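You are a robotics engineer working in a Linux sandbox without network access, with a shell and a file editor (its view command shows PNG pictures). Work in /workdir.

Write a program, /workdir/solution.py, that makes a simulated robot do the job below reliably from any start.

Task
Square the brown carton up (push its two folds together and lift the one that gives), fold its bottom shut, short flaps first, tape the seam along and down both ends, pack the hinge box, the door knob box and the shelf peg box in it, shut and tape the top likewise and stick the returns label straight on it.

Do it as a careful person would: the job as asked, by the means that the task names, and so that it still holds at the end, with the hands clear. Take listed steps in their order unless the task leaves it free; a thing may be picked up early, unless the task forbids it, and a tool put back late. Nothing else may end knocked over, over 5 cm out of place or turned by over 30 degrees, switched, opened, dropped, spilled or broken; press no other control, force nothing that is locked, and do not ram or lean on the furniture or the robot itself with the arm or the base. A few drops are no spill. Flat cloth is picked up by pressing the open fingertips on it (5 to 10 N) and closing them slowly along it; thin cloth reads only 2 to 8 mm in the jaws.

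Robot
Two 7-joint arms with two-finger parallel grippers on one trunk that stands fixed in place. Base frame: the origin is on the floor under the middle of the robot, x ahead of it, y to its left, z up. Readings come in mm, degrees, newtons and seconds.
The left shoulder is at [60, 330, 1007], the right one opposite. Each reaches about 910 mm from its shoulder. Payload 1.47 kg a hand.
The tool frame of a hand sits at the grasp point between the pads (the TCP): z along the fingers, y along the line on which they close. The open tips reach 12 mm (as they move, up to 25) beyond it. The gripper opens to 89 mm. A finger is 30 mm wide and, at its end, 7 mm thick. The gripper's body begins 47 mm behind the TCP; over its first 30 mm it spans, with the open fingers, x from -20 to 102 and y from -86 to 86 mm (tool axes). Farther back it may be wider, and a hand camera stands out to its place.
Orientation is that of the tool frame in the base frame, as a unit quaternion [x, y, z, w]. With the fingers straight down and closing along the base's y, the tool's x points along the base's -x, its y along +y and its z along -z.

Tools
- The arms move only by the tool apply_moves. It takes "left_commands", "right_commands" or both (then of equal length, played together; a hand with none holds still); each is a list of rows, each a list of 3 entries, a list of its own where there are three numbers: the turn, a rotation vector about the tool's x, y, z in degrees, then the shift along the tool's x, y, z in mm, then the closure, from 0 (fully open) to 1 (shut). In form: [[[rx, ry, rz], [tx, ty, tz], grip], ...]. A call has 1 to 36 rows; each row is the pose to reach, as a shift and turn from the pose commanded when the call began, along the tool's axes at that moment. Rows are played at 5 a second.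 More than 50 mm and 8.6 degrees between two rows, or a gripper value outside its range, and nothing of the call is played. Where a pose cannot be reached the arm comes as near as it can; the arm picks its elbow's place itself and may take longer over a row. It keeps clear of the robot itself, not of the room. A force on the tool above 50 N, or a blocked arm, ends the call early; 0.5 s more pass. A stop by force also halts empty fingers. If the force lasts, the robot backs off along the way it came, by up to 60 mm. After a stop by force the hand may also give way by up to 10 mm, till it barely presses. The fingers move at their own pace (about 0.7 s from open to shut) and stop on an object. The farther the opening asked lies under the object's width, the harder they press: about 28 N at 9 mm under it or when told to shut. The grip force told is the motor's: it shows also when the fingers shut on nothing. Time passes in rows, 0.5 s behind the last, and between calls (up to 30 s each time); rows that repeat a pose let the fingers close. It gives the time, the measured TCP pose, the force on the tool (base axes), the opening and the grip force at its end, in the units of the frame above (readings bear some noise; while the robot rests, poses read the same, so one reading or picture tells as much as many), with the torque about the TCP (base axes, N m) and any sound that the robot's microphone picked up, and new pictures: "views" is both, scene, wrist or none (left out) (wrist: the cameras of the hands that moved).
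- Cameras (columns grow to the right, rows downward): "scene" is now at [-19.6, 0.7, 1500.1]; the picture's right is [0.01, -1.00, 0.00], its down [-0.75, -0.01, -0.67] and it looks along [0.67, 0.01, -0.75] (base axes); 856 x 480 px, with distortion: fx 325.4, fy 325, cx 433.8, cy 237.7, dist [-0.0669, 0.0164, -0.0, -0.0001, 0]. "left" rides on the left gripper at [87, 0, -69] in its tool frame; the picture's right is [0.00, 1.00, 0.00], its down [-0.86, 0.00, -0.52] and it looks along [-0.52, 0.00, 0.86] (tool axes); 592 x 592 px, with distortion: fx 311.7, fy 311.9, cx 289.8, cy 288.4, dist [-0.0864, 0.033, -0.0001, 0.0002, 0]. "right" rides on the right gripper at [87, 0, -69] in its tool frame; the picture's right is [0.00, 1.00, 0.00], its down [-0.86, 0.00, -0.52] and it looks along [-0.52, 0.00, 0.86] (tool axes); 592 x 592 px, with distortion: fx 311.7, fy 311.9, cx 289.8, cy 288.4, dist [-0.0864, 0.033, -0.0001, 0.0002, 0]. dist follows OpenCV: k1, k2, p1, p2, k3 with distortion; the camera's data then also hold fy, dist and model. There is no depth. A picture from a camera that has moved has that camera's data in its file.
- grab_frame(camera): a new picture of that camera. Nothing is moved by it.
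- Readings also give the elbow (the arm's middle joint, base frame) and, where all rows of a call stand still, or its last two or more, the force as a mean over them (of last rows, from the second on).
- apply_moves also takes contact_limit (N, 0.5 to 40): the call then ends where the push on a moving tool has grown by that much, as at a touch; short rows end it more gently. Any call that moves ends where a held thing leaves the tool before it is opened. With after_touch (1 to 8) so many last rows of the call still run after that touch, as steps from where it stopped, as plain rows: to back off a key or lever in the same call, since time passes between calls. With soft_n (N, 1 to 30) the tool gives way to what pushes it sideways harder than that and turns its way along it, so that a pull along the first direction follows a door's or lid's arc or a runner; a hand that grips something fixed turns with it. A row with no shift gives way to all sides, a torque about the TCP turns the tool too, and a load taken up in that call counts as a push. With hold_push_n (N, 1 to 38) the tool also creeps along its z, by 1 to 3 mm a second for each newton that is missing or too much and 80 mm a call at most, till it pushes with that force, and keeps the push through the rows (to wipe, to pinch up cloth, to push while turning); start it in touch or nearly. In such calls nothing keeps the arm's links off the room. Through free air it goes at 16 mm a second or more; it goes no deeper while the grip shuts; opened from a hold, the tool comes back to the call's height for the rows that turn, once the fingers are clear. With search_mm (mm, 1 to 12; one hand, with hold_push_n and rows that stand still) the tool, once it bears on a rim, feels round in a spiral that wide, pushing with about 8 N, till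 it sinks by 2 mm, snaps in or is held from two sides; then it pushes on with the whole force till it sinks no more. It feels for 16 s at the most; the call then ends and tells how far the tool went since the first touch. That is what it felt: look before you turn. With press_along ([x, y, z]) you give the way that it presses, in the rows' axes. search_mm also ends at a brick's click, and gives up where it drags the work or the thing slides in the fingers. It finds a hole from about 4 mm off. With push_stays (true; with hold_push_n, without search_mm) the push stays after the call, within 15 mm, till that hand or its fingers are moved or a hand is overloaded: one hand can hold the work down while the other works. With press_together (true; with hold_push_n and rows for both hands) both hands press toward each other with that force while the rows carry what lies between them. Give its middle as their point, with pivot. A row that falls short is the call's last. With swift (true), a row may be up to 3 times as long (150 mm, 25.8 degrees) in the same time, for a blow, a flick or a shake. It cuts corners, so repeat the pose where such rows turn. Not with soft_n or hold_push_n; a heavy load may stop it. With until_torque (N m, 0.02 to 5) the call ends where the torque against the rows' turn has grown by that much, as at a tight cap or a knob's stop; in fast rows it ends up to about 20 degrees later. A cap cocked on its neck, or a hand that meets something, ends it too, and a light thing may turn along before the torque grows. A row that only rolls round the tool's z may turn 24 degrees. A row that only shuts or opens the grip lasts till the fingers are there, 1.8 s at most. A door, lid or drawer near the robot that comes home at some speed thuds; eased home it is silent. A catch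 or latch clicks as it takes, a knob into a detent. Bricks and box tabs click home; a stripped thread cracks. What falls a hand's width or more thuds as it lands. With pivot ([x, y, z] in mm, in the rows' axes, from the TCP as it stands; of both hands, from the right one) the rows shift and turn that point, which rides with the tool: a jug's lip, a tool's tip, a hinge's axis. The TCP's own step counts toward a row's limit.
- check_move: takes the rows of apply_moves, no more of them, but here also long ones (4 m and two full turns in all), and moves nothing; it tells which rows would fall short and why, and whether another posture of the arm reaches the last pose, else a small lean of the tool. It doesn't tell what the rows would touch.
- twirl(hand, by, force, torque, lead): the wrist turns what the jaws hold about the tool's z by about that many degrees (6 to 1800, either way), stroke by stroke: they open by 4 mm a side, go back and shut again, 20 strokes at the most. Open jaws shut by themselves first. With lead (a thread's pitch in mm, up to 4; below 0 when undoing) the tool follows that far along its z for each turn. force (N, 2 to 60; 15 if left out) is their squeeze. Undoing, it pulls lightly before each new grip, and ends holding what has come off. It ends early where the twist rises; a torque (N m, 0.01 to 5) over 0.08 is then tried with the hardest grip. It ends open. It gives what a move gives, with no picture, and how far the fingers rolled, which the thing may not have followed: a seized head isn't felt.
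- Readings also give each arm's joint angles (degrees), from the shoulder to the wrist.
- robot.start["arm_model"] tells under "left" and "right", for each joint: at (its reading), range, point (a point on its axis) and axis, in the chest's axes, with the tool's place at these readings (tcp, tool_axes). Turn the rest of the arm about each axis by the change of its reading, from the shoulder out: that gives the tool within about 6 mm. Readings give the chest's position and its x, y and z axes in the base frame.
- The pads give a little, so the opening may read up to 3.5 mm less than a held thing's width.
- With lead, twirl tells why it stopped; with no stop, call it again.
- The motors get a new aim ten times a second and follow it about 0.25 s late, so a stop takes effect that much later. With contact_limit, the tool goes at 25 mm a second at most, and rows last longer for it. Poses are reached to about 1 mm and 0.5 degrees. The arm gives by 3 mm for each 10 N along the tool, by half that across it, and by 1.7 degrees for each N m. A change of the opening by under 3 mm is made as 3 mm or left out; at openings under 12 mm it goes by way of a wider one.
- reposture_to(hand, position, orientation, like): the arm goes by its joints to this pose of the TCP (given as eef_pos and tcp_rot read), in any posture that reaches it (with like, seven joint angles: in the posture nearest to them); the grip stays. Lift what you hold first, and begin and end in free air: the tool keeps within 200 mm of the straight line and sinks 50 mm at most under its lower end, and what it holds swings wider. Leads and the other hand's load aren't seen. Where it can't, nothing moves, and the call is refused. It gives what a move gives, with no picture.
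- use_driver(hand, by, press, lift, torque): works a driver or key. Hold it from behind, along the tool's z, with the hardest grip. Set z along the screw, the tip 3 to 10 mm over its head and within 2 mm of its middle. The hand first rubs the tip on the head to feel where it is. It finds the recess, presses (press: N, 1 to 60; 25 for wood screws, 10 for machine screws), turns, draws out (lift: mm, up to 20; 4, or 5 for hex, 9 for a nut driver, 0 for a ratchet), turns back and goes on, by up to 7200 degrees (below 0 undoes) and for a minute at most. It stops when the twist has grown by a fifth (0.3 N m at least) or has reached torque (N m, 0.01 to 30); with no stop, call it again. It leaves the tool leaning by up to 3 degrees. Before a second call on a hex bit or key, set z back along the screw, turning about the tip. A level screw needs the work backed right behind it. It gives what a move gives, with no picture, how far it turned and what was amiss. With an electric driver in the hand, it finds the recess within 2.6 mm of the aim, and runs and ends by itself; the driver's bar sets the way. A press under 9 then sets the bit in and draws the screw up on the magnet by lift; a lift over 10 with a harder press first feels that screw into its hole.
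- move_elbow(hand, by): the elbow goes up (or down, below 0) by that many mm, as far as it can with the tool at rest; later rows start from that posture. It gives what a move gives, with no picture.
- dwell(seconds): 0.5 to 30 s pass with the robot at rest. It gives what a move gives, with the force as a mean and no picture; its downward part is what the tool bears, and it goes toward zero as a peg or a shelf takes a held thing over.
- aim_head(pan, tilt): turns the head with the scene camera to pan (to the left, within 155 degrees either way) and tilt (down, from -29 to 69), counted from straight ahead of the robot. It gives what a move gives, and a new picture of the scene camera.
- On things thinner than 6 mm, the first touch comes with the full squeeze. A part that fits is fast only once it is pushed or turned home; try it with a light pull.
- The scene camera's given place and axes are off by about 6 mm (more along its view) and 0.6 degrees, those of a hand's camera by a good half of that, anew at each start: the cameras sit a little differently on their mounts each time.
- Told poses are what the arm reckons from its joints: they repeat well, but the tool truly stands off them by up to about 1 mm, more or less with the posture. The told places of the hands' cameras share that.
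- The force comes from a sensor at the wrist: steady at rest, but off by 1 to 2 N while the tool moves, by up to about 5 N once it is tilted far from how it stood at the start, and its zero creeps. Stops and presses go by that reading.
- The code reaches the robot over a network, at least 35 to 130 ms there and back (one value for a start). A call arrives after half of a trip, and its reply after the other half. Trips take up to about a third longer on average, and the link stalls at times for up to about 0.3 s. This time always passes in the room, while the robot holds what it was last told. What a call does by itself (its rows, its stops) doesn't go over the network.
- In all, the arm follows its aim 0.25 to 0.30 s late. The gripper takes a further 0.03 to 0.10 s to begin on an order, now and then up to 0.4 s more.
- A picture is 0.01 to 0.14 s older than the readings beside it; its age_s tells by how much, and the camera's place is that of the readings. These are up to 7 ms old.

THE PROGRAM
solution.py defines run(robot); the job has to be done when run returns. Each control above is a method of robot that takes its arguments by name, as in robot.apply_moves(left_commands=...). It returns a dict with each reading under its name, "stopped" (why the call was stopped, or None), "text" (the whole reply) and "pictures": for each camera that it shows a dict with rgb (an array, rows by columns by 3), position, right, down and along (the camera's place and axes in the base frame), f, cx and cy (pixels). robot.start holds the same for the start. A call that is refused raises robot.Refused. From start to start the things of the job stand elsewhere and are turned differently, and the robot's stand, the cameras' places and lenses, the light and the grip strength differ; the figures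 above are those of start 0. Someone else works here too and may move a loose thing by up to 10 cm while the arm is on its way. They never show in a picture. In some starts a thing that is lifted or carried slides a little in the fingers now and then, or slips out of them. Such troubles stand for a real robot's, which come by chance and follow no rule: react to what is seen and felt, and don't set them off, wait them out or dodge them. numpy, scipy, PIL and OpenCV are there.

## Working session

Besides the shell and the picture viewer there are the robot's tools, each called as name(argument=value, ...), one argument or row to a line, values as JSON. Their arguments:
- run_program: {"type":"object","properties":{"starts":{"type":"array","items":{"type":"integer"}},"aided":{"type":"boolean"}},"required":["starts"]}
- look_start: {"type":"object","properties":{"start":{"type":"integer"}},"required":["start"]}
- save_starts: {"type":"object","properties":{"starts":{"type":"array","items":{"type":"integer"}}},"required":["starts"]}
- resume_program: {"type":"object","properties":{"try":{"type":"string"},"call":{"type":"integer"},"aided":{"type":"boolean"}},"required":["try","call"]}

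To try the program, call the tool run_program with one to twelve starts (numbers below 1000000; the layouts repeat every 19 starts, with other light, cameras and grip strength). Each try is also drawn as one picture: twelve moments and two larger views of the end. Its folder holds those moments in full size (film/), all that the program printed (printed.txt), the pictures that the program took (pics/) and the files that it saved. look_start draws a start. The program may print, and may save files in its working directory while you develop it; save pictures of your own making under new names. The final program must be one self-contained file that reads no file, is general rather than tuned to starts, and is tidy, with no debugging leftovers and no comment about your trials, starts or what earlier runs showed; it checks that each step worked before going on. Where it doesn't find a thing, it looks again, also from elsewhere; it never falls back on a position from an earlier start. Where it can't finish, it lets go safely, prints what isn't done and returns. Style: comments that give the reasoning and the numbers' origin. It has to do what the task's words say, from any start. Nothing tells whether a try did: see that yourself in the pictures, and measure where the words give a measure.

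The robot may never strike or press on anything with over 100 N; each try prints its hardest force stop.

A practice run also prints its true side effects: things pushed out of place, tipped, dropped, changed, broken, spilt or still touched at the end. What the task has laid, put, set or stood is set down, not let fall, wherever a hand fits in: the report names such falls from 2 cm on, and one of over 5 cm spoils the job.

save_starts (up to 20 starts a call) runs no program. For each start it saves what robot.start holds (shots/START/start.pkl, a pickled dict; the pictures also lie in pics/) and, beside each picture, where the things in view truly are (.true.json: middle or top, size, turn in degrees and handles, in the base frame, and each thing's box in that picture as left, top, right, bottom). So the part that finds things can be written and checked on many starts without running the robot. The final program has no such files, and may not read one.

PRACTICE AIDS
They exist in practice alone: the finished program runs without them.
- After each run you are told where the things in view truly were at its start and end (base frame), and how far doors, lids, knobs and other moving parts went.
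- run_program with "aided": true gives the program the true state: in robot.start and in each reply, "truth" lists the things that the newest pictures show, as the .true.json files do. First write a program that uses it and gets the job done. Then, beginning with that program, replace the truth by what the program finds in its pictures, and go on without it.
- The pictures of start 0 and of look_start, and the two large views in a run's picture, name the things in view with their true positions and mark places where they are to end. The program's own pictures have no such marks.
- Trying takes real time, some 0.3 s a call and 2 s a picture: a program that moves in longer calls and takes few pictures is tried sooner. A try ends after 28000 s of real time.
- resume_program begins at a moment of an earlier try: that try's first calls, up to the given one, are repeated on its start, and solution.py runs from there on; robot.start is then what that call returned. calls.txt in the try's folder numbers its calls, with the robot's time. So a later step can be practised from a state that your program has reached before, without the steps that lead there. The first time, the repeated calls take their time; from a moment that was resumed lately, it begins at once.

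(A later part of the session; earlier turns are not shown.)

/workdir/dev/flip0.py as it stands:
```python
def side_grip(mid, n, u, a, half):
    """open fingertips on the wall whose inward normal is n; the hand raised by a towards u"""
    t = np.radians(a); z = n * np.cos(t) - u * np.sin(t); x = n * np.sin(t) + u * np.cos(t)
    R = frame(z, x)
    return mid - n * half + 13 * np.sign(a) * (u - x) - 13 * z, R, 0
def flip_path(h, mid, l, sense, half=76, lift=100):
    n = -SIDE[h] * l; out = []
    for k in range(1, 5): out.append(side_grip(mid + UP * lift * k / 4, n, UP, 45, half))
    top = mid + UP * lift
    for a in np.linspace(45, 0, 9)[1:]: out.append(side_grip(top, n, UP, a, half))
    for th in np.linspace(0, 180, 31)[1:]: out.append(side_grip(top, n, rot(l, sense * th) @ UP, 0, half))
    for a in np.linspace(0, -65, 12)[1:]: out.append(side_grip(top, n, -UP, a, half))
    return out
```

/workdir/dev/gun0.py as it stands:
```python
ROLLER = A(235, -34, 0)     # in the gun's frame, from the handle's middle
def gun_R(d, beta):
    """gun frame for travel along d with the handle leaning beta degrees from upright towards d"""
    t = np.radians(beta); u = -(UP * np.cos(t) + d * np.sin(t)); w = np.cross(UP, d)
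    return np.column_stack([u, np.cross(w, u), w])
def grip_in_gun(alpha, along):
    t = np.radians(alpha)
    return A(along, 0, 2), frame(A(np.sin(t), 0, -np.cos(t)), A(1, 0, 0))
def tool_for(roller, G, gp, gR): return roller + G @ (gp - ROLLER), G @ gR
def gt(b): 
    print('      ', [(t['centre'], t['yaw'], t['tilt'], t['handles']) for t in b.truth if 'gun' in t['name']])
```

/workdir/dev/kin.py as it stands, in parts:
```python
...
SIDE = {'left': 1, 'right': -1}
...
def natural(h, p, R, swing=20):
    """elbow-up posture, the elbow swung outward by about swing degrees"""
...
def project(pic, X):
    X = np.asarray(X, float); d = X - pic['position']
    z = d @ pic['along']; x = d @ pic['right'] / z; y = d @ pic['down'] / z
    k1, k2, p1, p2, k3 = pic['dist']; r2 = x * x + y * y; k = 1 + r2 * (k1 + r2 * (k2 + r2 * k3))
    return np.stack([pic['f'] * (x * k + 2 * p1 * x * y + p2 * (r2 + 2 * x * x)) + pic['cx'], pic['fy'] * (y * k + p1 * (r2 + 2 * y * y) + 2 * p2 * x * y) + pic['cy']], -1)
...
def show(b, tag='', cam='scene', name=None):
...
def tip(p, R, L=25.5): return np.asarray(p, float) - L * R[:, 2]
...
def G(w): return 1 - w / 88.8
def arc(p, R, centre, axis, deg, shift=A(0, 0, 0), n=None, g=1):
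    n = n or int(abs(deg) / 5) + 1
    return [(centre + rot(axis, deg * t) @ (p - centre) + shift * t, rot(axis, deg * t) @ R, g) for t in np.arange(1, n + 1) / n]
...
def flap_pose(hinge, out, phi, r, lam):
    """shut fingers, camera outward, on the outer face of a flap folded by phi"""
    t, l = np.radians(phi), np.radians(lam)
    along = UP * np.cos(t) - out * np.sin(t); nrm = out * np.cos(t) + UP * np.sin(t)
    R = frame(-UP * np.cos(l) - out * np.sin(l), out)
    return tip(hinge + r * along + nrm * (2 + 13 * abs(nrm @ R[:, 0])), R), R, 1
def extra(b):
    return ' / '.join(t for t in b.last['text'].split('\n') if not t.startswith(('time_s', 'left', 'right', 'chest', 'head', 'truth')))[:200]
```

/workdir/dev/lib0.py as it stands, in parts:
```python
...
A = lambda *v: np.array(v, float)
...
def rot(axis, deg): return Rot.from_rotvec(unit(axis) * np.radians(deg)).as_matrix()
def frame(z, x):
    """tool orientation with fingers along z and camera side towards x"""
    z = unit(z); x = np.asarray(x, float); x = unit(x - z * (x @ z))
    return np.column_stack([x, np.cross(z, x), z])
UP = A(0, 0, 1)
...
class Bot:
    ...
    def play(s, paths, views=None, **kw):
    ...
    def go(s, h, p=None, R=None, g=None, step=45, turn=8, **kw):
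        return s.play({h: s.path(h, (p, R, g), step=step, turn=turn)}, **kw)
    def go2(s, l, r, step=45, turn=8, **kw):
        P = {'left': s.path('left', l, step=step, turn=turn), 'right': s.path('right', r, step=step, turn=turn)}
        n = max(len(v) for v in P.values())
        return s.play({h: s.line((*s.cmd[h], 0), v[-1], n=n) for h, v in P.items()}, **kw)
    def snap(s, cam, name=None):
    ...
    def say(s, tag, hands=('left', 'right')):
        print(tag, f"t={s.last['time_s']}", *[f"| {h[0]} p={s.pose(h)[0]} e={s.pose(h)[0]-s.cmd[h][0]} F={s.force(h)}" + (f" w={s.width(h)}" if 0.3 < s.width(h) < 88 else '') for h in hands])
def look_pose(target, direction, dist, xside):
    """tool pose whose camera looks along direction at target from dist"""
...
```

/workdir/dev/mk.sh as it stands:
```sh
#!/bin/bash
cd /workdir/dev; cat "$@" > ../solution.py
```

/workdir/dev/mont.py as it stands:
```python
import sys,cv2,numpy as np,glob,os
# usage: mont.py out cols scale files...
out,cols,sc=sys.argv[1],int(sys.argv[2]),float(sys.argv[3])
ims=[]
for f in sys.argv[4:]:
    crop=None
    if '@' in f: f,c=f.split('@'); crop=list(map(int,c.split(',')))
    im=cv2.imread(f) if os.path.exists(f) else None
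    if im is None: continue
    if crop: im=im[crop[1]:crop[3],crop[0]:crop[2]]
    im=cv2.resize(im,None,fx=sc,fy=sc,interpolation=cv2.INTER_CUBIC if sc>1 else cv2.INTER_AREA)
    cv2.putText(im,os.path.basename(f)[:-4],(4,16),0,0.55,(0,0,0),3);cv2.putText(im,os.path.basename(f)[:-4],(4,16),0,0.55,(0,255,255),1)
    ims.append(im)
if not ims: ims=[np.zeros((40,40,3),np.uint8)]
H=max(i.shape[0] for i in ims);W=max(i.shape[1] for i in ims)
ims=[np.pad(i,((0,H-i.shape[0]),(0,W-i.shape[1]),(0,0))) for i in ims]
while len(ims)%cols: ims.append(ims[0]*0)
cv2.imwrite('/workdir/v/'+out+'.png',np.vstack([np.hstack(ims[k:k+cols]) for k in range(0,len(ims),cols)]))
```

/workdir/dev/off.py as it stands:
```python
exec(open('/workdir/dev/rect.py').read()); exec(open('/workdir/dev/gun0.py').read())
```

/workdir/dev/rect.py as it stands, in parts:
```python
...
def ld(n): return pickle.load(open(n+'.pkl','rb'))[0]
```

View /workdir/start0/pics/000_scene.png

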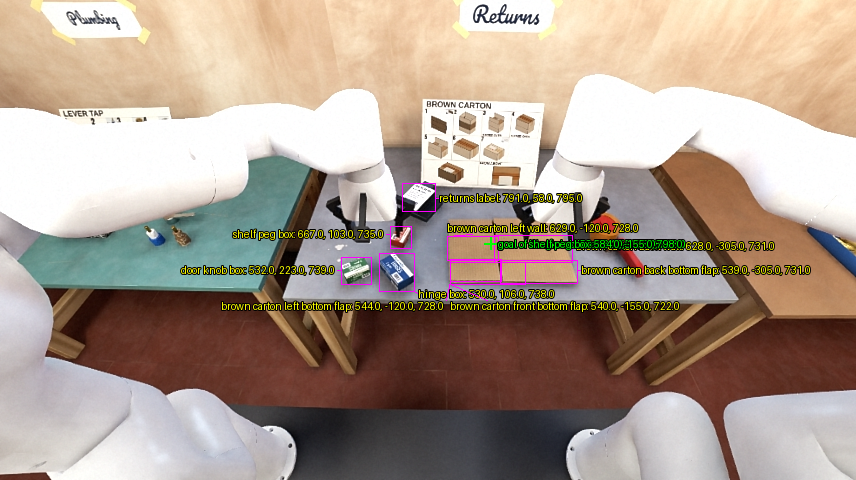

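View /workdir/v/lay.png

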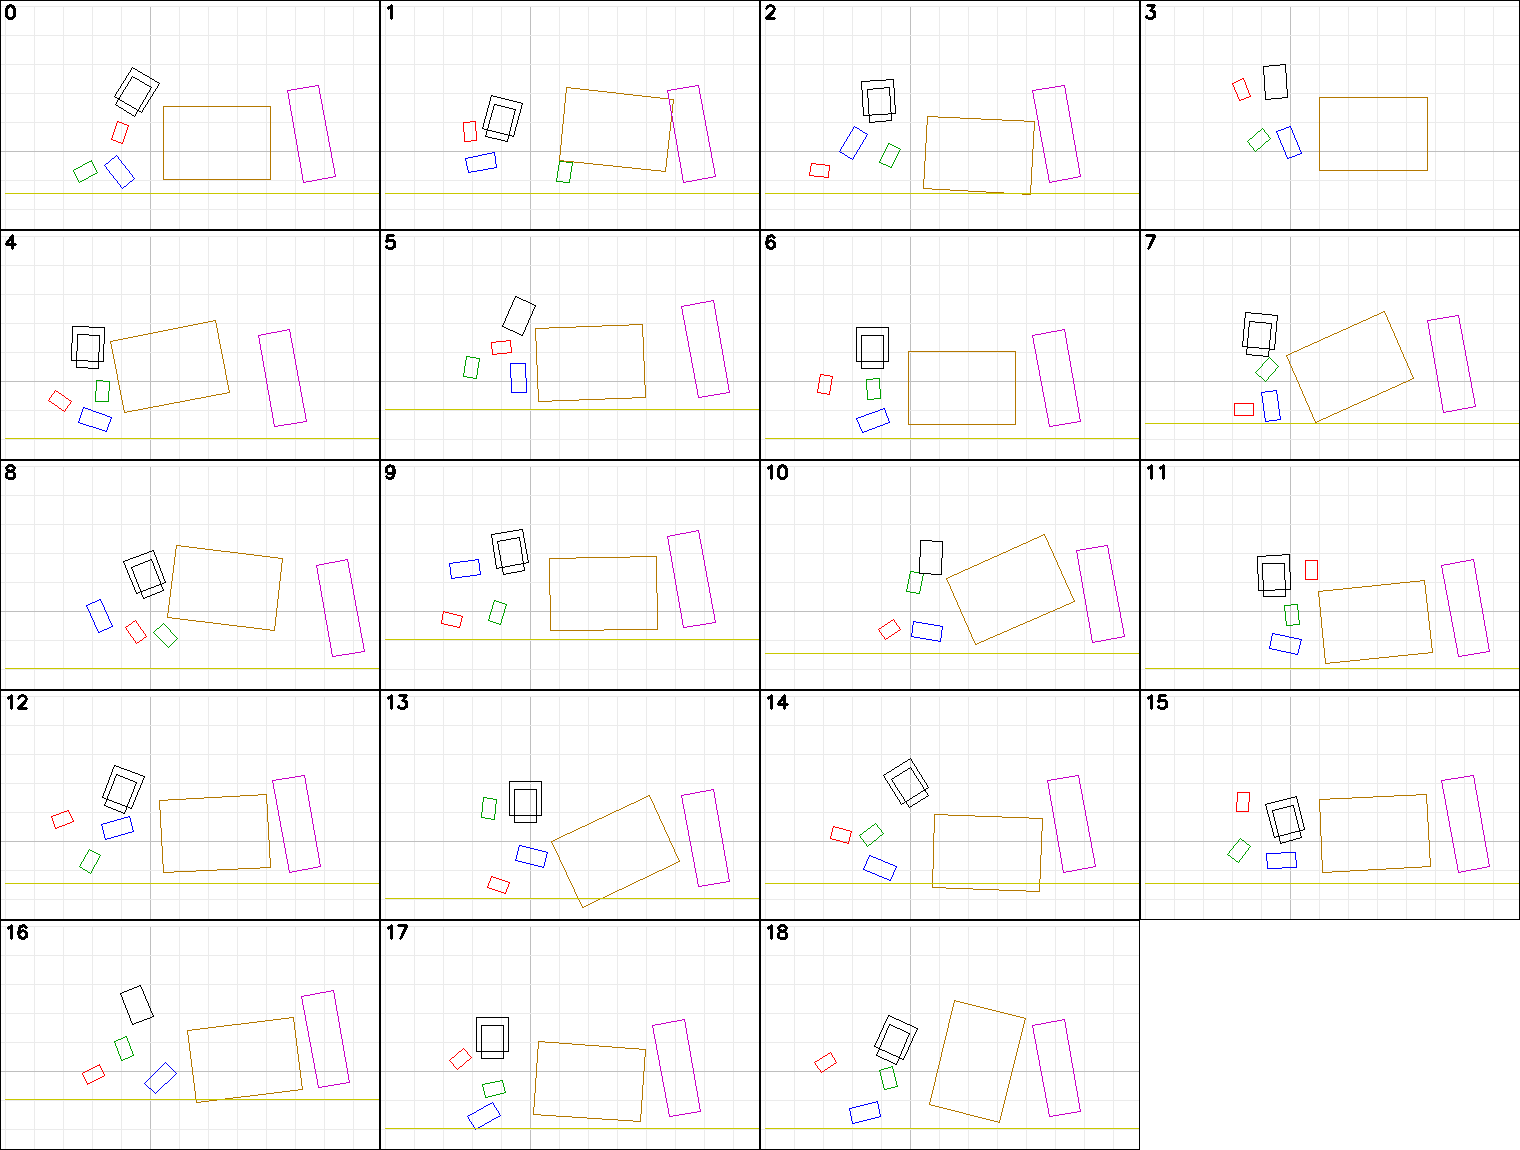

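```bash
cd /workdir; ls runs/046_start0; cat runs/046_start0/log.txt | tail -12 | cut -c1-420; cat dev/rect.py; cd runs/046_start0; python3 ../../dev/mont.py a 2 1.3 lab0.png lab1.png
```

```text
001_left.pkl
001_left.png
002_left.pkl
002_left.png
003_left.pkl
003_left.png
005_scene.pkl
005_scene.png
006_left.pkl
006_left.png
007_left.pkl
007_left.png
008_left.pkl
008_left.png
010_scene.pkl
010_scene.png
011_scene.pkl
011_scene.png
calls.txt
door.pkl
door.png
film
film.png
lab0.pkl
lab0.png
log.txt
pics
printed.txt
shel.pkl
shel.png
solution.py
13.6
up t=453.7 | l p=[664.  104.2 939.1] e=[-0.7  0.4 -0.9] F=[ 0.   0.7 -1.5] w=41.7
in t=459.2 | l p=[ 590.9 -137.3  825.3] e=[-0.1  0.3 -0.1] F=[-0.7  0.3 -0.6] w=41.7
[ 24.5  58.6  29.8  58.1 -23.1  64.8 -40.2]
STOP stopped in row 10 (left hand): the force on the tool changed by as much as was asked; the 
touch t=461.7 | l p=[ 590.1 -137.   801.8] e=[0. 0. 0.] F=[-1.1  0.1 -0.2] w=41.7
[-0.9  0.6 -1.6]

[('brown carton', [594.0, -223.0, 772.0], -180.0, 90), ('hinge box', [561.0, -141.0, 745.0], -89.0, 7), ('door knob box', [622.0, -140.0, 746.0], 90.0, 8), ('shelf peg box', [590.0, -139.0, 778.0], 90.0, 3)]
     [10] C [594, -223, 772] y-180 t90; th=87.4; b:; t:L-1 R0 F-49 B-49; gun [663, -555, 749] y10 t0
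{'name': 'returns label', 'centre': [791.0, 58.0, 795.0], 'size': [76.0, 114.0, 0.0], 'yaw': -121.0, 'tilt': 0, 'foot_top_z': [794.0, 796.0]}
STOP stopped in row 3 (left hand): the arm was blocked; the commanded pose is now the measured 
exec(open('/workdir/dev/lib0.py').read());exec(open('/workdir/dev/kin.py').read().replace("sys.stdout = open","_ = 0 and open"))
def rect(pic, O, U, V, ur, vr, s=3, grid=20):
    us=np.arange(ur[0],ur[1],1/s); vs=np.arange(vr[1],vr[0],-1/s)
    X,Y=np.meshgrid(us,vs)
    P=O+X[...,None]*U+Y[...,None]*V
    uv=project(pic,P).astype(np.float32)
    im=cv2.remap(pic['rgb'],uv[...,0],uv[...,1],cv2.INTER_CUBIC)[:,:,::-1].copy()
    if grid:
      ov=im.copy()
      for x in range(-1000,1000,grid):
        if ur[0]<x<ur[1]: cv2.line(ov,(int((x-ur[0])*s),0),(int((x-ur[0])*s),im.shape[0]),(0,255,0) if x==0 else (255,255,0),1); cv2.putText(im,str(x),(int((x-ur[0])*s)-10,im.shape[0]-3),0,.35,(0,255,255))
        if vr[0]<x<vr[1]: cv2.line(ov,(0,int((vr[1]-x)*s)),(im.shape[1],int((vr[1]-x)*s)),(0,255,0) if x==0 else (255,255,0),1); cv2.putText(im,str(x),(0,int((vr[1]-x)*s)),0,.4,(0,255,255))
      im=cv2.addWeighted(im,.7,ov,.3,0)
    return im
def ld(n): return pickle.load(open(n+'.pkl','rb'))[0]
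```

View /workdir/v/a.png

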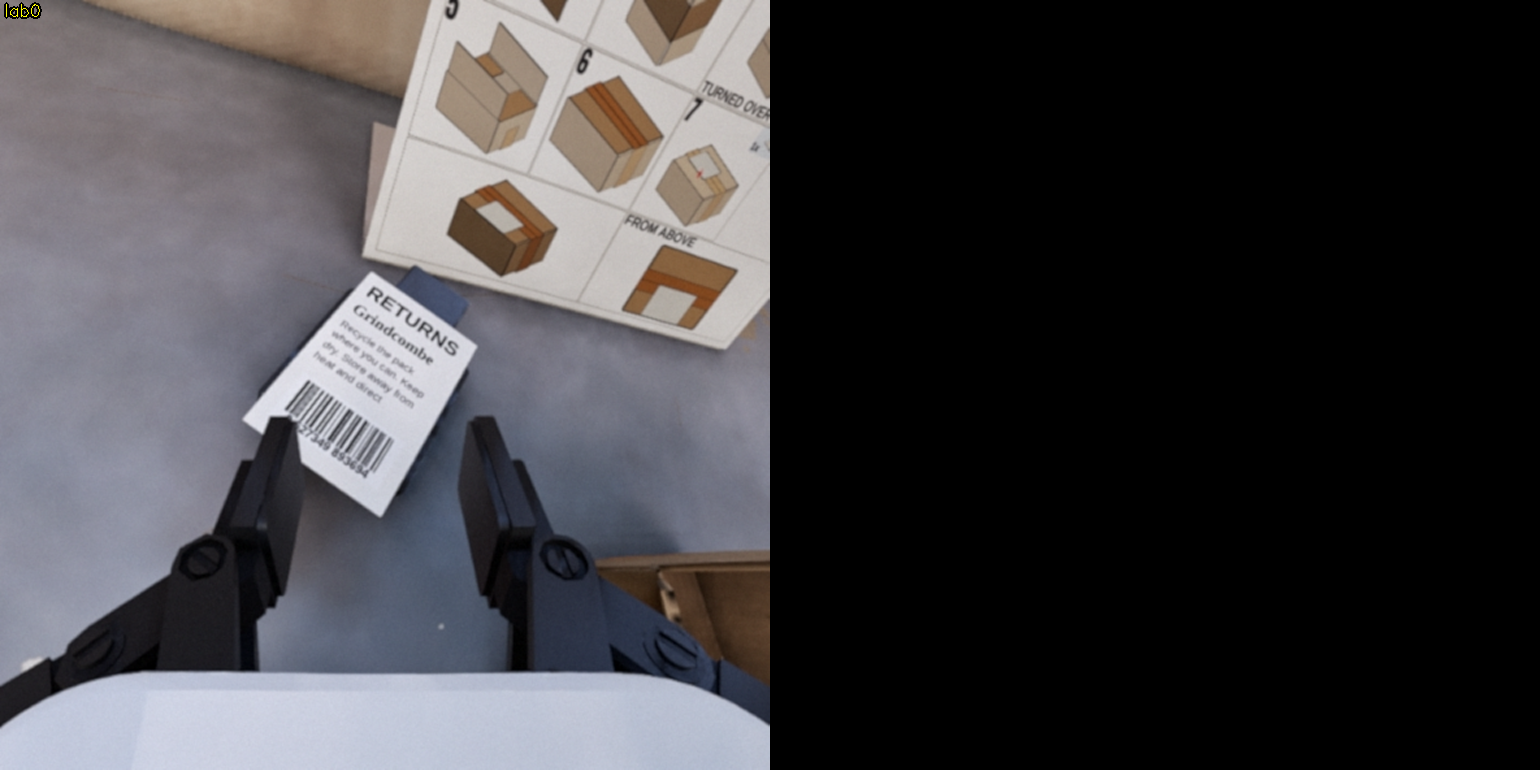

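```bash
cd /workdir/dev; cat > e27.py <<'E'
def run(robot):
    b = Bot(robot); X, Y = A(1, 0, 0), A(0, 1, 0)
    c = A(791, 58, 795); u = rot(UP, -121 + 90) @ X; v = np.cross(UP, u)
    b.go('left', g=0)
    for k, (d, dist) in enumerate(((-v + .35 * u - .12 * UP, 220), (u - .3 * v - .05 * UP, 220))):
        p, R = look_pose(c - 20 * u, d, dist, -UP)
        print(p, natural('left', p, R))
        if k == 0: b.repost('left', p + UP * 200, R)
        else: b.go('left', p + UP * 130, R)
        b.go('left', p, step=20); b.snap('left', f'lab{k}'); b.go('left', p + UP * 130)
    p, R = look_pose(A(940, -170, 790), A(1, -.3, -.6), 200, UP)
    b.repost('left', p + UP * 100, R); b.go('left', p + UP * 30); b.snap('left', 'card')
E
./mk.sh lib0.py kin.py gun0.py flip0.py e27.py
```

```text
(no output)
```

resume_program(
  try="046_start0",
  call=341,
  aided=true,
)

```text
start 0: the program crashed; ended at 471 s after 2 calls; force stops 0; side effects: none; picture: runs/047_start0/film.png
truly, at the start (base frame, mm): brown carton middle [629.0, -155.0, 722.0], turned -90.0 degrees; hinge box middle [530.0, 106.0, 738.0], turned -142.0 degrees; brown carton inside top [584.0, -155.0, 798.0], turned -90.0 degrees; door knob box middle [532.0, 223.0, 739.0], turned 119.0 degrees; shelf peg box middle [667.0, 103.0, 735.0], turned 161.0 degrees; returns label middle [791.0, 58.0, 795.0], turned -121.0 degrees; brown carton back bottom flap middle [539.0, -305.0, 731.0], turned to 0.0 degrees (shut 90.0, open 0.0); brown carton front bottom flap middle [540.0, -155.0, 722.0], turned to 0.0 degrees (shut 90.0, open 0.0); brown carton left bottom flap middle [544.0, -120.0, 728.0], turned to 0.0 degrees (shut 90.0, open 0.0); brown carton back wall middle [628.0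, -305.0, 731.0], turned to 178.0 degrees (shut 90.0, open 0.0); brown carton left wall middle [629.0, -120.0, 728.0], turned to 2.0 degrees (shut 90.0, open 0.0)
truly, at the end (base frame, mm): brown carton middle [594.0, -223.0, 772.0], turned -180.0 degrees; hinge box middle [561.0, -141.0, 745.0], turned -89.0 degrees; door knob box middle [622.0, -140.0, 746.0], turned 90.0 degrees; shelf peg box middle [590.0, -139.0, 778.0], turned 90.0 degrees; returns label middle [791.0, 58.0, 795.0], turned -121.0 degrees; brown carton front top flap middle [594.0, -252.0, 848.0], turned to -49.3 degrees (shut 90.0, open 0.0); brown carton right top flap middle [479.0, -146.0, 857.0], turned to 0.5 degrees (shut 90.0, open 0.0); red tape gun middle [663.0, -555.0, 749.0], turned 10.0 degrees; brown carton left top flap middle [703.0, -145.0, 857.0], turned to -1.3 degrees (shut 90.0, open 0.0); brown carton right wall middle [479.0, -146.0, 772.0], turned to 87.4 degrees (shut 90.0, open 0.0); brown carton back top flap middle [587.0, -40.0, 848.0], turned to -48.6 degrees (shut 90.0, open 0.0)
truly, parts that move: brown carton back bottom flap turns from 90 (shut) to 0 (open) degrees: 0 at the start, 0 to 90.4 on the way, 90.3 at the end; brown carton front bottom flap turns from 90 (shut) to 0 (open) degrees: 0 at the start, 0 to 90.4 on the way, 90.3 at the end; brown carton left bottom flap turns from 90 (shut) to 0 (open) degrees: 0 at the start, 0 to 93.3 on the way, 90 at the end; brown carton back wall turns from 90 (shut) to 0 (open) degrees: 178 at the start, 92.6 to 178 on the way, 92.6 at the end; brown carton left wall turns from 90 (shut) to 0 (open) degrees: 2 at the start, 2 to 87.4 on the way, 87.4 at the end; brown carton back top flap turns from 90 (shut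) to 0 (open) degrees: -48.6 at the start, -48.6 to -48.6 on the way, -48.6 at the end; brown carton front top flap turns from 90 (shut) to 0 (open) degrees: -49.3 at the start, -49.3 to -49.3 on the way, -49.3 at the end; brown carton right wall turns from 90 (shut) to 0 (open) degrees: 87.4 at the start, 87.4 to 87.4 on the way, 87.4 at the end
Traceback (most recent call last):
  File "solution.py", line 216, in run
    if k == 0: b.repost('left', p + UP * 200, R)
               ~~~~~~~~^^^^^^^^^^^^^^^^^^^^^^^^^
  File "solution.py", line 134, in _repost
    s.last = s.r.reposture_to(hand=h, position=[float(v) for v in p], orientation=Rot.from_matrix(R).as_quat().tolist(), like=[float(v) for v in like])
             ~~~~~~~~~~~~~~~~^^^^^^^^^^^^^^^^^^^^^^^^^^^^^^^^^^^^^^^^^^^^^^^^^^^^^^^^^^^^^^^^^^^^^^^^^^^^^^^^^^^^^^^^^^^^^^^^^^^^^^^^^^^^^^^^^^^^^^^^^^
Refused: it found no way there; nothing moved
```

```bash
cd /workdir/dev; cat > /tmp/f.py <<'E'
exec(open('off.py').read())
import glob
ims=[]
for f in sorted(glob.glob('/workdir/runs/0*/*.pkl')):
    try: pic,T=pickle.load(open(f,'rb'))
    except Exception: continue
    t=[t for t in T or [] if t['name']=='returns label']
    if not t: continue
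    t=t[0]; c=A(*t['centre']); d=c-pic['position']; n=np.linalg.norm(d); el=np.degrees(np.arcsin(-d[2]/n))
    uv=project(pic,c-UP*30)
    u=rot(UP,t['yaw']+90)@A(1,0,0)
    side=abs(np.cross(UP,u)@d)/n
    if 60<uv[0]<pic['rgb'].shape[1]-60 and 60<uv[1]<pic['rgb'].shape[0]-60 and n<560: ims.append((-side*300/n,el,n,f,uv))
ims.sort(key=lambda t:t[0])
out=[]
for s,el,n,f,uv in ims[:12]:
    print(round(s,2),round(el),round(n),f)
    pic=ld(f[:-4]); r=int(100*311/n); M=np.array([[180/r,0,180-uv[0]*180/r],[0,180/r,180-uv[1]*180/r]])
    im=cv2.warpAffine(pic['rgb'][:,:,::-1],M,(360,360),flags=cv2.INTER_CUBIC); out.append((255*(im/255)**.6).astype(np.uint8))
cv2.imwrite('/workdir/v/a.png',np.vstack([np.hstack(out[i:i+4]) for i in (0,4,8)]))
E
python3 /tmp/f.py; grep -il goal ../start0/pics/* ../shots/0/pics/*; python3 - <<'E'
import json
d=json.load(open('/workdir/shots/0/pics/000_scene.true.json'))
for t in (d if isinstance(d,list) else d.get('things',d)):
    if 'goal' in json.dumps(t) or 'label' in t['name']: print(t)
E
```

```text
-0.61 35 402 /workdir/runs/046_start0/door.pkl
-0.6 36 401 /workdir/runs/043_start0/003_left.pkl
-0.6 36 402 /workdir/runs/046_start0/shel.pkl
-0.52 12 491 /workdir/runs/019_start0/001_left.pkl
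-0.42 42 533 /workdir/runs/032_start0/013_right.pkl
-0.41 41 544 /workdir/runs/019_start0/006_right.pkl
-0.35 53 497 /workdir/runs/025_start33/L1.pkl
-0.34 46 548 /workdir/runs/025_start32/R1.pkl
-0.33 48 534 /workdir/runs/024_start29/R0.pkl
-0.33 48 530 /workdir/runs/025_start34/R1.pkl
-0.32 58 464 /workdir/runs/024_start27/L1.pkl
-0.32 59 462 /workdir/runs/025_start33/L0.pkl
{'name': 'returns label', 'centre': [791.0, 58.0, 795.0], 'size': [76.0, 114.0, 0.0], 'yaw': -121.0, 'tilt': 0, 'foot_top_z': [794.0, 796.0], 'box': [402, 183, 435, 211]}
```

View /workdir/v/a.png

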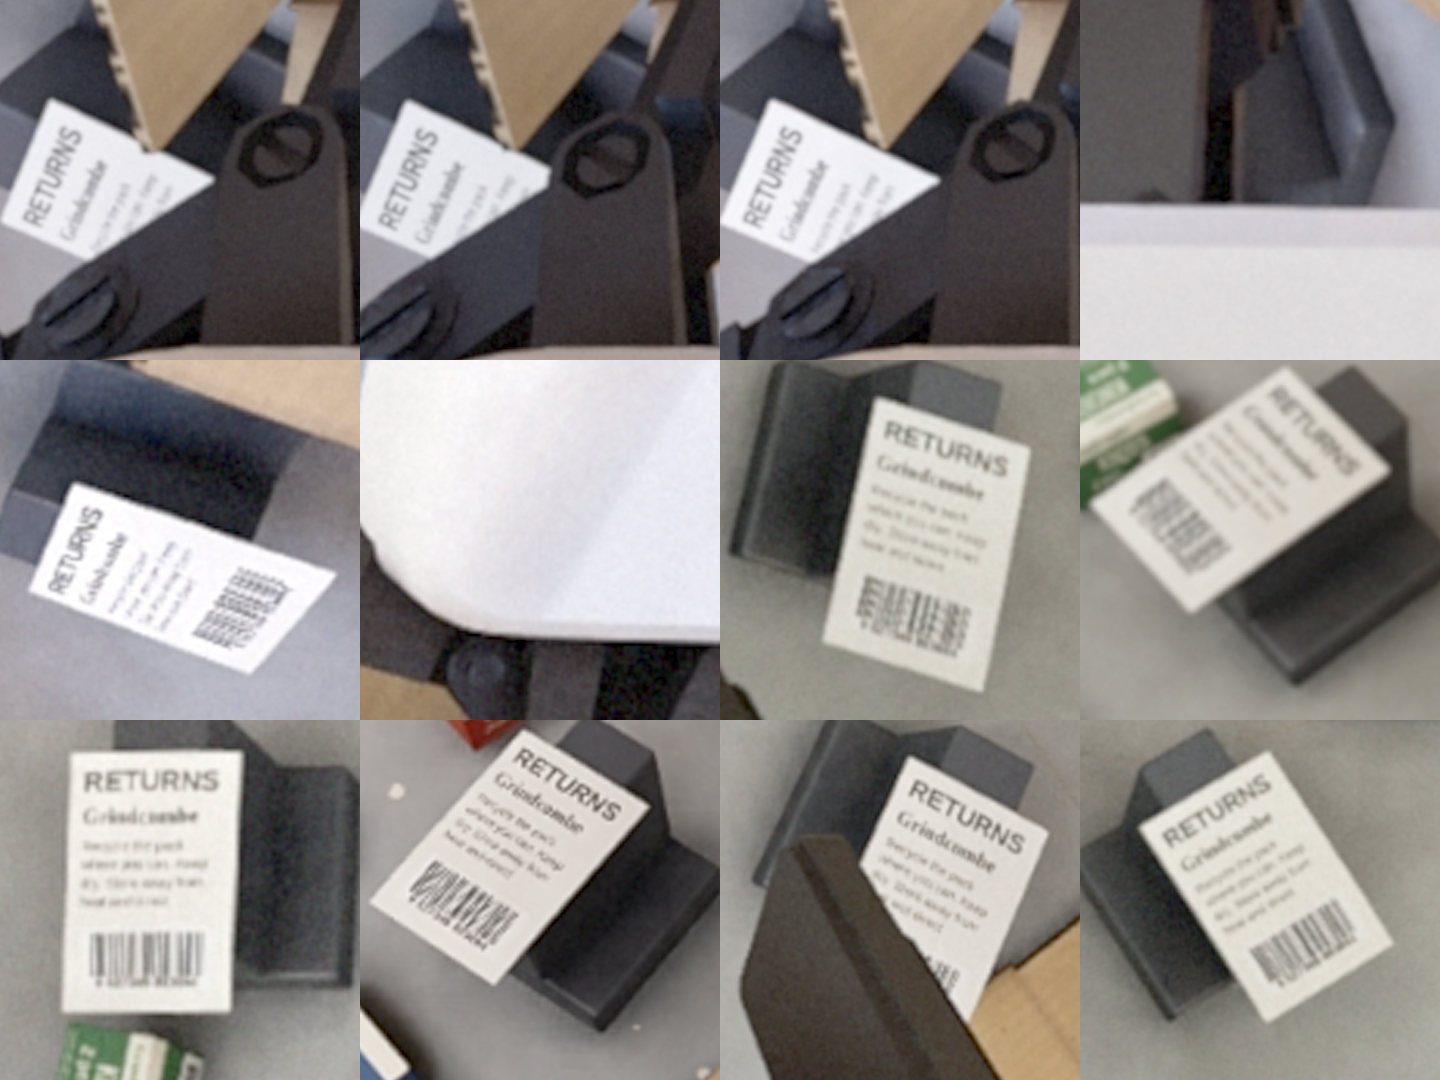

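```bash
cd /workdir/dev; cat > e27.py <<'E'
def label_R(u, pitch, side=1):
    t = np.radians(pitch); return frame(u * np.cos(t) - UP * np.sin(t), side * np.cross(UP, u))
def run(robot):
    b = Bot(robot); X, Y = A(1, 0, 0), A(0, 1, 0)
    c = A(791, 58, 795); u = rot(UP, -121 + 90) @ X; v = np.cross(UP, u)
    R = label_R(u, 25); p = tip(c - 39 * u, R)
    print(natural('left', p, R), natural('left', p, label_R(u, 25, -1)))
    b.go('left', g=G(30)); robot.aim_head(pan=5, tilt=45)
    b.repost('left', p - 60 * u + UP * 200, R); b.go('left', p - 60 * u + UP * 15); b.snap('left'); print(b.q('left'))
    b.go('left', p - 25 * u, step=15); b.snap('left'); b.go('left', p, step=8); b.snap('left'); b.say('at', ['left'])
    b.go('left', g=1); b.snap('left'); b.say('shut', ['left'])
    for k, (s, z, pitch) in enumerate(((0, 10, 20), (8, 30, 20), (25, 60, 20), (30, 100, 20), (0, 140, 20), (0, 160, 50))):
        R = label_R(u, pitch); b.go('left', tip(c + (s - 39) * u + UP * z, R), R, step=6); b.snap('left'); b.say('lift', ['left']); print(extra(b), [t for t in b.truth if 'label' in t['name']])
    b.snap('scene')
E
./mk.sh lib0.py kin.py gun0.py flip0.py e27.py
```

```text
(no output)
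```

resume_program(
  try="046_start0",
  call=341,
  aided=true,
)

```text
start 0: the program ran to its end; ended at 497 s after 24 calls; force stops 0; side effects: returns label is still touched; picture: runs/048_start0/film.png
truly, at the start (base frame, mm): brown carton middle [629.0, -155.0, 722.0], turned -90.0 degrees; hinge box middle [530.0, 106.0, 738.0], turned -142.0 degrees; brown carton inside top [584.0, -155.0, 798.0], turned -90.0 degrees; door knob box middle [532.0, 223.0, 739.0], turned 119.0 degrees; shelf peg box middle [667.0, 103.0, 735.0], turned 161.0 degrees; returns label middle [791.0, 58.0, 795.0], turned -121.0 degrees; brown carton back bottom flap middle [539.0, -305.0, 731.0], turned to 0.0 degrees (shut 90.0, open 0.0); brown carton front bottom flap middle [540.0, -155.0, 722.0], turned to 0.0 degrees (shut 90.0, open 0.0); brown carton left bottom flap middle [544.0, -120.0, 728.0], turned to 0.0 degrees (shut 90.0, open 0.0); brown carton back wall middle [628.0, -305.0, 731.0], turned to 178.0 degrees (shut 90.0, open 0.0); brown carton left wall middle [629.0, -120.0, 728.0], turned to 2.0 degrees (shut 90.0, open 0.0)
truly, at the end (base frame, mm): brown carton middle [594.0, -223.0, 772.0], turned -180.0 degrees; hinge box middle [561.0, -141.0, 745.0], turned -89.0 degrees; door knob box middle [622.0, -140.0, 746.0], turned 90.0 degrees; shelf peg box middle [590.0, -139.0, 778.0], turned 90.0 degrees; returns label middle [774.0, 68.0, 922.0], turned -121.0 degrees; brown carton back top flap middle [587.0, -40.0, 848.0], turned to -48.6 degrees (shut 90.0, open 0.0); label feeder middle [813.0, 45.0, 757.0], turned -121.0 degrees; brown carton left top flap middle [703.0, -145.0, 857.0], turned to -1.3 degrees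 (shut 90.0, open 0.0); brown carton back wall middle [587.0, -69.0, 772.0], turned to 92.6 degrees (shut 90.0, open 0.0); brown carton left wall middle [702.0, -145.0, 772.0], turned to 87.4 degrees (shut 90.0, open 0.0); brown carton front top flap middle [594.0, -252.0, 848.0], turned to -49.3 degrees (shut 90.0, open 0.0); brown carton left bottom flap middle [664.0, -147.0, 726.0], turned to 90.0 degrees (shut 90.0, open 0.0); brown carton back bottom flap middle [587.0, -107.0, 722.0], turned to 90.3 degrees (shut 90.0, open 0.0); brown carton right top flap middle [479.0, -146.0, 857.0], turned to 0.5 degrees (shut 90.0, open 0.0); red tape gun middle [663.0, -555.0, 749.0], turned 10.0 degrees; brown carton right wall middle [479.0, -146.0, 772.0], turned to 87.4 degrees (shut 90.0, open 0.0)
truly, parts that move: brown carton back bottom flap turns from 90 (shut) to 0 (open) degrees: 0 at the start, 0 to 90.3 on the way, 90.3 at the end; brown carton front bottom flap turns from 90 (shut) to 0 (open) degrees: 0 at the start, 0 to 90.3 on the way, 90.3 at the end; brown carton left bottom flap turns from 90 (shut) to 0 (open) degrees: 0 at the start, 0 to 90 on the way, 90 at the end; brown carton back wall turns from 90 (shut) to 0 (open) degrees: 178 at the start, 92.6 to 178 on the way, 92.6 at the end; brown carton left wall turns from 90 (shut) to 0 (open) degrees: 2 at the start, 2 to 87.4 on the way, 87.4 at the end; brown carton front top flap turns from 90 (shut) to 0 (open) degrees: -49.3 at the start, -49.3 to -49.3 on the way, -49.3 at the end; brown carton right top flap turns from 90 (shut) to 0 (open) degrees: 0.5 at the start, 0.5 to 0.5 on the way, 0.5 at the end; brown carton left top flap turns from 90 (shut) to 0 (open) degrees: -1.3 at the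 start, -1.3 to -1.3 on the way, -1.3 at the end
```

```bash
cd /workdir/dev; ./L 330; ./M 4 .66 "" "0*_left.png"
```

```text
runs/048_start0
(array([  0.1,  56.9,  16.6, 103.2, -20.1, -40.5,  83.3]), np.float64(0.008269633582084416)) (array([  -8.2,   59.6,   29. ,  104.5,  -14.1,  -38.6, -111.5]), np.float64(0.006201213245828619))
[ -5.2  49.1  18.7 118.6 -19.9 -47.1  80.3]
at t=481.9 | l p=[737.8  90.4 805.1] e=[ 0.   0.4 -0.7] F=[ 0.1  1.2 -0.1] w=30.0
shut t=483.3 | l p=[739.7  89.3 812.7] e=[ 1.9 -0.7  6.9] F=[-1.4  1.   6.9]
lift t=485.2 | l p=[736.7  91.1 814.5] e=[-0.3  0.7  0.8] F=[0.  2.6 0.2]
 [{'name': 'returns label', 'centre': [790.0, 59.0, 804.0], 'size': [76.0, 114.0, 0.0], 'yaw': -121.0, 'tilt': 6, 'foot_top_z': [795.0, 813.0]}, {'name': 'label feeder', 'centre': [813.0, 45.0, 757.0], 'size': [110.0, 118.0, 75.0], 'yaw': -121.0, 'tilt': 0, 'foot_top_z': [720.0, 795.0]}]
lift t=487.6 | l p=[744.4  86.7 833. ] e=[ 0.5  0.4 -0.7] F=[-0.1  1.1  0. ]
 [{'name': 'returns label', 'centre': [796.0, 56.0, 813.0], 'size': [76.0, 114.0, 0.0], 'yaw': -121.0, 'tilt': 20, 'foot_top_z': [795.0, 832.0]}, {'name': 'label feeder', 'centre': [813.0, 45.0, 757.0], 'size': [110.0, 118.0, 75.0], 'yaw': -121.0, 'tilt': 0, 'foot_top_z': [720.0, 795.0]}]
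lift t=489.6 | l p=[758.4  77.6 863. ] e=[-0.1  0.  -0.7] F=[-0.2  1.4 -0.5]
 [{'name': 'returns label', 'centre': [805.0, 49.0, 832.0], 'size': [76.0, 114.0, 0.0], 'yaw': -121.0, 'tilt': 35, 'foot_top_z': [802.0, 862.0]}, {'name': 'label feeder', 'centre': [813.0, 45.0, 757.0], 'size': [110.0, 118.0, 75.0], 'yaw': -121.0, 'tilt': 0, 'foot_top_z': [720.0, 795.0]}]
lift t=491.7 | l p=[762.5  75.6 903.8] e=[-0.2  0.6  0.1] F=[-0.2  1.2 -0.1]
 [{'name': 'returns label', 'centre': [809.0, 48.0, 872.0], 'size': [76.0, 114.0, 0.0], 'yaw': -121.0, 'tilt': 36, 'foot_top_z': [842.0, 902.0]}, {'name': 'label feeder', 'centre': [813.0, 45.0, 757.0], 'size': [110.0, 118.0, 75.0], 'yaw': -121.0, 'tilt': 0, 'foot_top_z': [720.0, 795.0]}]
lift t=494.3 | l p=[737.2  90.5 943.1] e=[ 0.2  0.1 -0.6] F=[0.3 1.1 0.1]
 [{'name': 'returns label', 'centre': [783.0, 63.0, 912.0], 'size': [76.0, 114.0, 0.0], 'yaw': -121.0, 'tilt': 35, 'foot_top_z': [882.0, 942.0]}, {'name': 'label feeder', 'centre': [813.0, 45.0, 757.0], 'size': [110.0, 118.0, 75.0], 'yaw': -121.0, 'tilt': 0, 'foot_top_z': [720.0, 795.0]}]
lift t=496.3 | l p=[743.6  86.7 974. ] e=[ 0.1  0.2 -0.5] F=[0.1 1.  0. ]
 [{'name': 'returns label', 'centre': [774.0, 68.0, 922.0], 'size': [76.0, 114.0, 0.0], 'yaw': -121.0, 'tilt': 59, 'foot_top_z': [874.0, 970.0]}, {'name': 'label feeder', 'centre': [813.0, 45.0, 757.0], 'size': [110.0, 118.0, 75.0], 'yaw': -121.0, 'tilt': 0, 'foot_top_z': [720.0, 795.0]}]
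```

View /workdir/v/a.png

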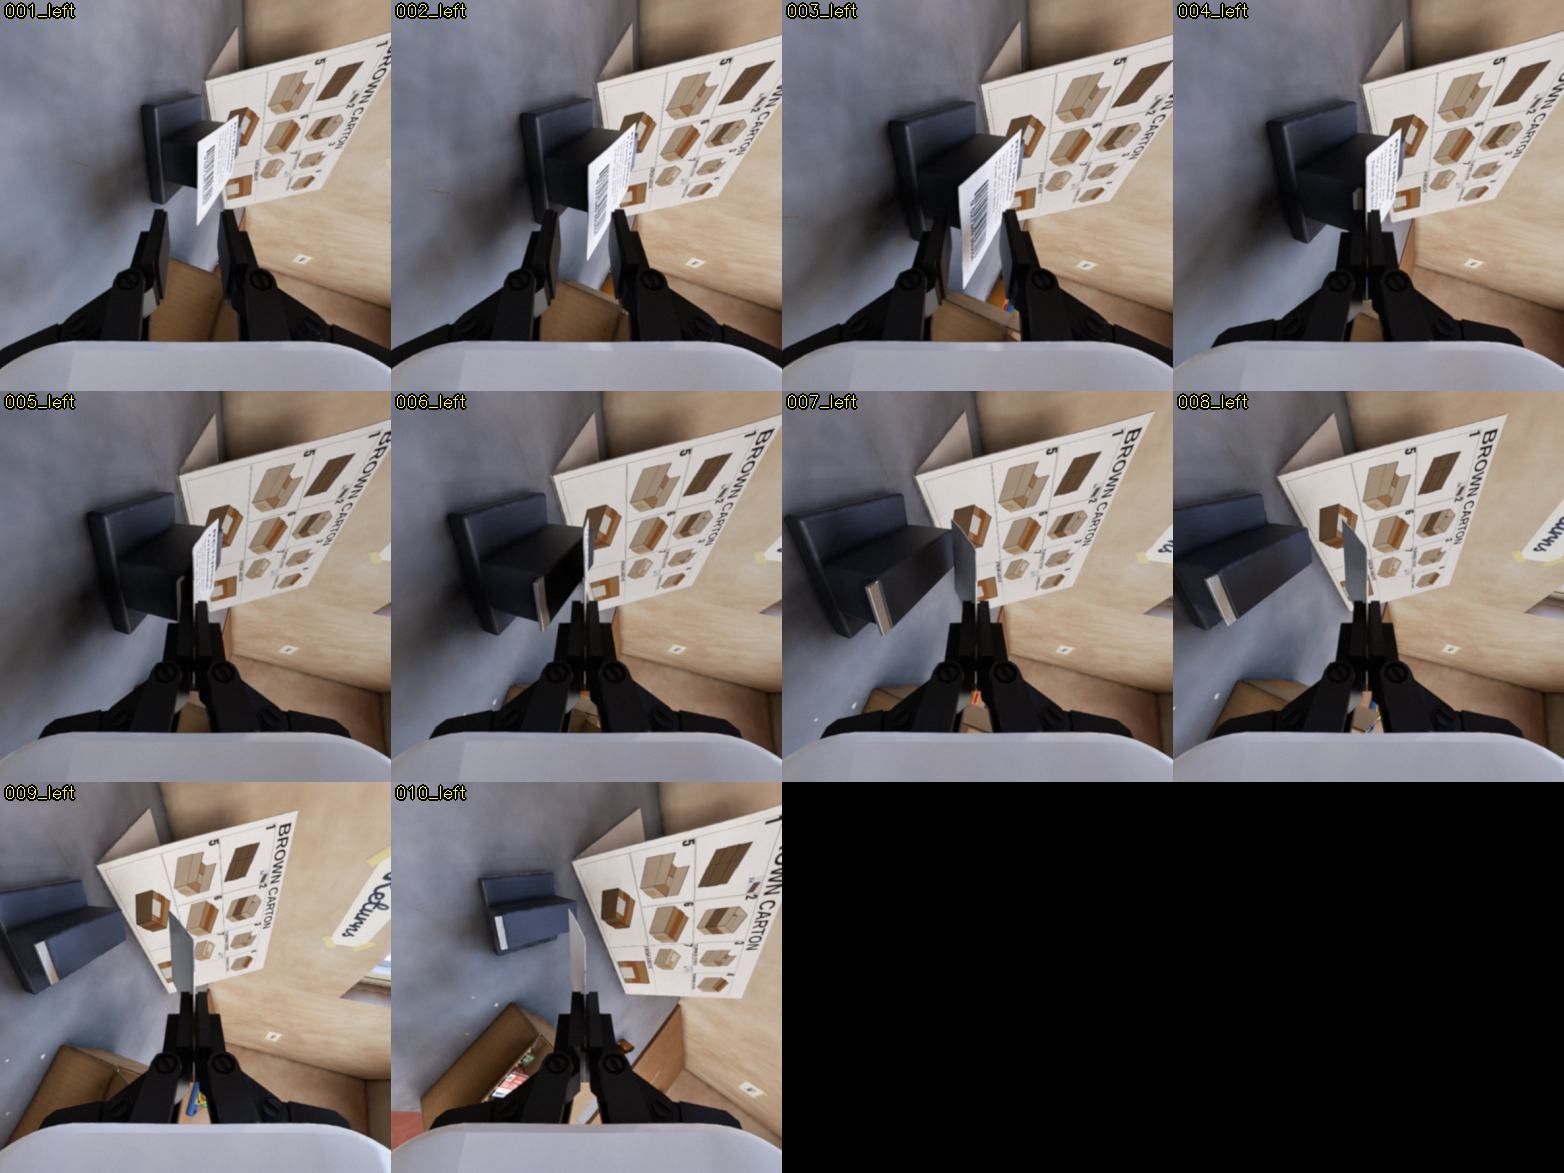

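```bash
cd /workdir/dev; cat > e28.py <<'E'
def hold_pose(hinge, out, e, phi, r, w, lam):
    t = np.radians(phi)
    along = UP * np.cos(t) - out * np.sin(t); nrm = out * np.cos(t) + UP * np.sin(t)
    R = frame(-UP * np.cos(np.radians(lam)) + e * np.sin(np.radians(lam)), -e)
    return tip(hinge + r * along + 2 * nrm - out * (w / 2) + UP * 15 * np.sin(np.radians(lam)), R), R, G(w)
def where(b):
    T = {t['name']: t for t in b.truth}; t = T['brown carton']; yaw = t['yaw'] + 180
    e = rot(UP, yaw) @ A(1, 0, 0); l = np.cross(UP, e); th = np.radians(87.4)
    c = A(*t['centre']) + 77 * (l * np.sin(th) - e * np.cos(th)); c[2] = 0
    return c, (yaw + 180) % 360 - 180, e, l
def run(robot):
    b = Bot(robot); X, Y = A(1, 0, 0), A(0, 1, 0); show(b)
    c, yaw, e, l = where(b); print(c, yaw)
    goal = A(590, -130, 0)
    RL = frame(-UP - .25 * l, -l); RR = frame(-UP + .1 * l, l)
    pl, pr = tip(c - 112 * e + UP * 862, RL), tip(c + 112 * e + UP * 862, RR)
    b.repost('left', pl + UP * 130, RL); b.repost('right', pr + UP * 130, RR)
    b.go2((pl + UP * 70, RL, G(40)), (pr + UP * 70, RR, G(40))); b.go2((pl,), (pr,), step=15); b.go2((None, None, 1), (None, None, 1)); b.say('pinch'); print(b.q('left'), b.q('right'))
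    b.play({h: arc(*b.cmd[h], c, UP, -39 - yaw, goal - c) for h in SIDE}); b.say('spun'); print(b.q('left'), b.q('right'))
    b.go2((None, None, G(30)), (None, None, G(30))); b.go2(*[(b.cmd[h][0] + UP * 90,) for h in SIDE]); show(b)
    c, yaw, e, l = where(b); print(c, yaw)
    out = {'left': -e, 'right': e}
    hinge = {h: c + UP * 820 + out[h] * 112 for h in out}
    at = lambda h, a: flap_pose(hinge[h], out[h], a, 56, np.interp(a, [0, 70, 115, 160], [3, 18, 18, 8]))
    for h in out: print(h, [natural(h, *at(h, a)[:2])[1].round(1) for a in (-15, 0, 45, 90, 120, 160)], natural(h, *at(h, 0)[:2])[0])
    b.go2(*[(at(h, -15)[0] + A(0, 0, 80), at(h, -15)[1], 1) for h in out]); print(b.q('left'), b.q('right'))
    b.go2(*[at(h, -15) for h in out], step=20)
    for a0, a1 in ((-15, 40), (40, 90), (90, 130), (130, 160), (160, 120), (120, 70)):
        b.play({h: [at(h, a) for a in np.linspace(a0, a1, 8)[1:]] for h in out}); b.say(f'phi {a1}'); show(b)
    b.go2(*[(b.cmd[h][0] + A(0, 0, 120) + 20 * out[h],) for h in out]); show(b)
    c, yaw, e, l = where(b); print(c, yaw); c[2] = 823
    def L(a):
        p, R, g = hold_pose(c - 75 * e + 77 * l, l, e, max(a, 0), 57, 34, 15); return p + l * max(-a, 0) * 1.5 - UP * max(-a, 0) * .6, R, g
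    def Rr(a):
        p, R, g = flap_pose(c - 5 * e - 77 * l, -l, max(a, 0), 52, 35); return p - l * max(-a, 0) * 1.3 - UP * max(-a, 0) * .6, R, g
    b.go('right', Rr(-55)[0] + UP * 150, Rr(-55)[1]); b.go('left', L(-55)[0] + UP * 150, L(-55)[1], G(34)); print(b.q('left'), b.q('right'))
    b.go2(L(-55), Rr(-55), step=20); show(b)
    cur = (-55, -55)
    for nxt in ((-25, -25), (0, 0), (15, 15), (40, 45), (45, 90), (70, 94), (90, 94), (97, 94)):
        s = np.linspace(cur, nxt, 7)[1:]; cur = nxt
        b.play({'left': [L(a) for a in s[:, 0]], 'right': [Rr(a) for a in s[:, 1]]}); b.say(f'{nxt}'); show(b)
    b.go('right', b.cmd['right'][0] - 60 * l + A(0, 0, 100)); b.go('left', b.cmd['left'][0] - A(0, 0, 10)); b.say('held'); show(b)
E
./mk.sh lib0.py kin.py gun0.py flip0.py e28.py
```

```text
(no output)
```

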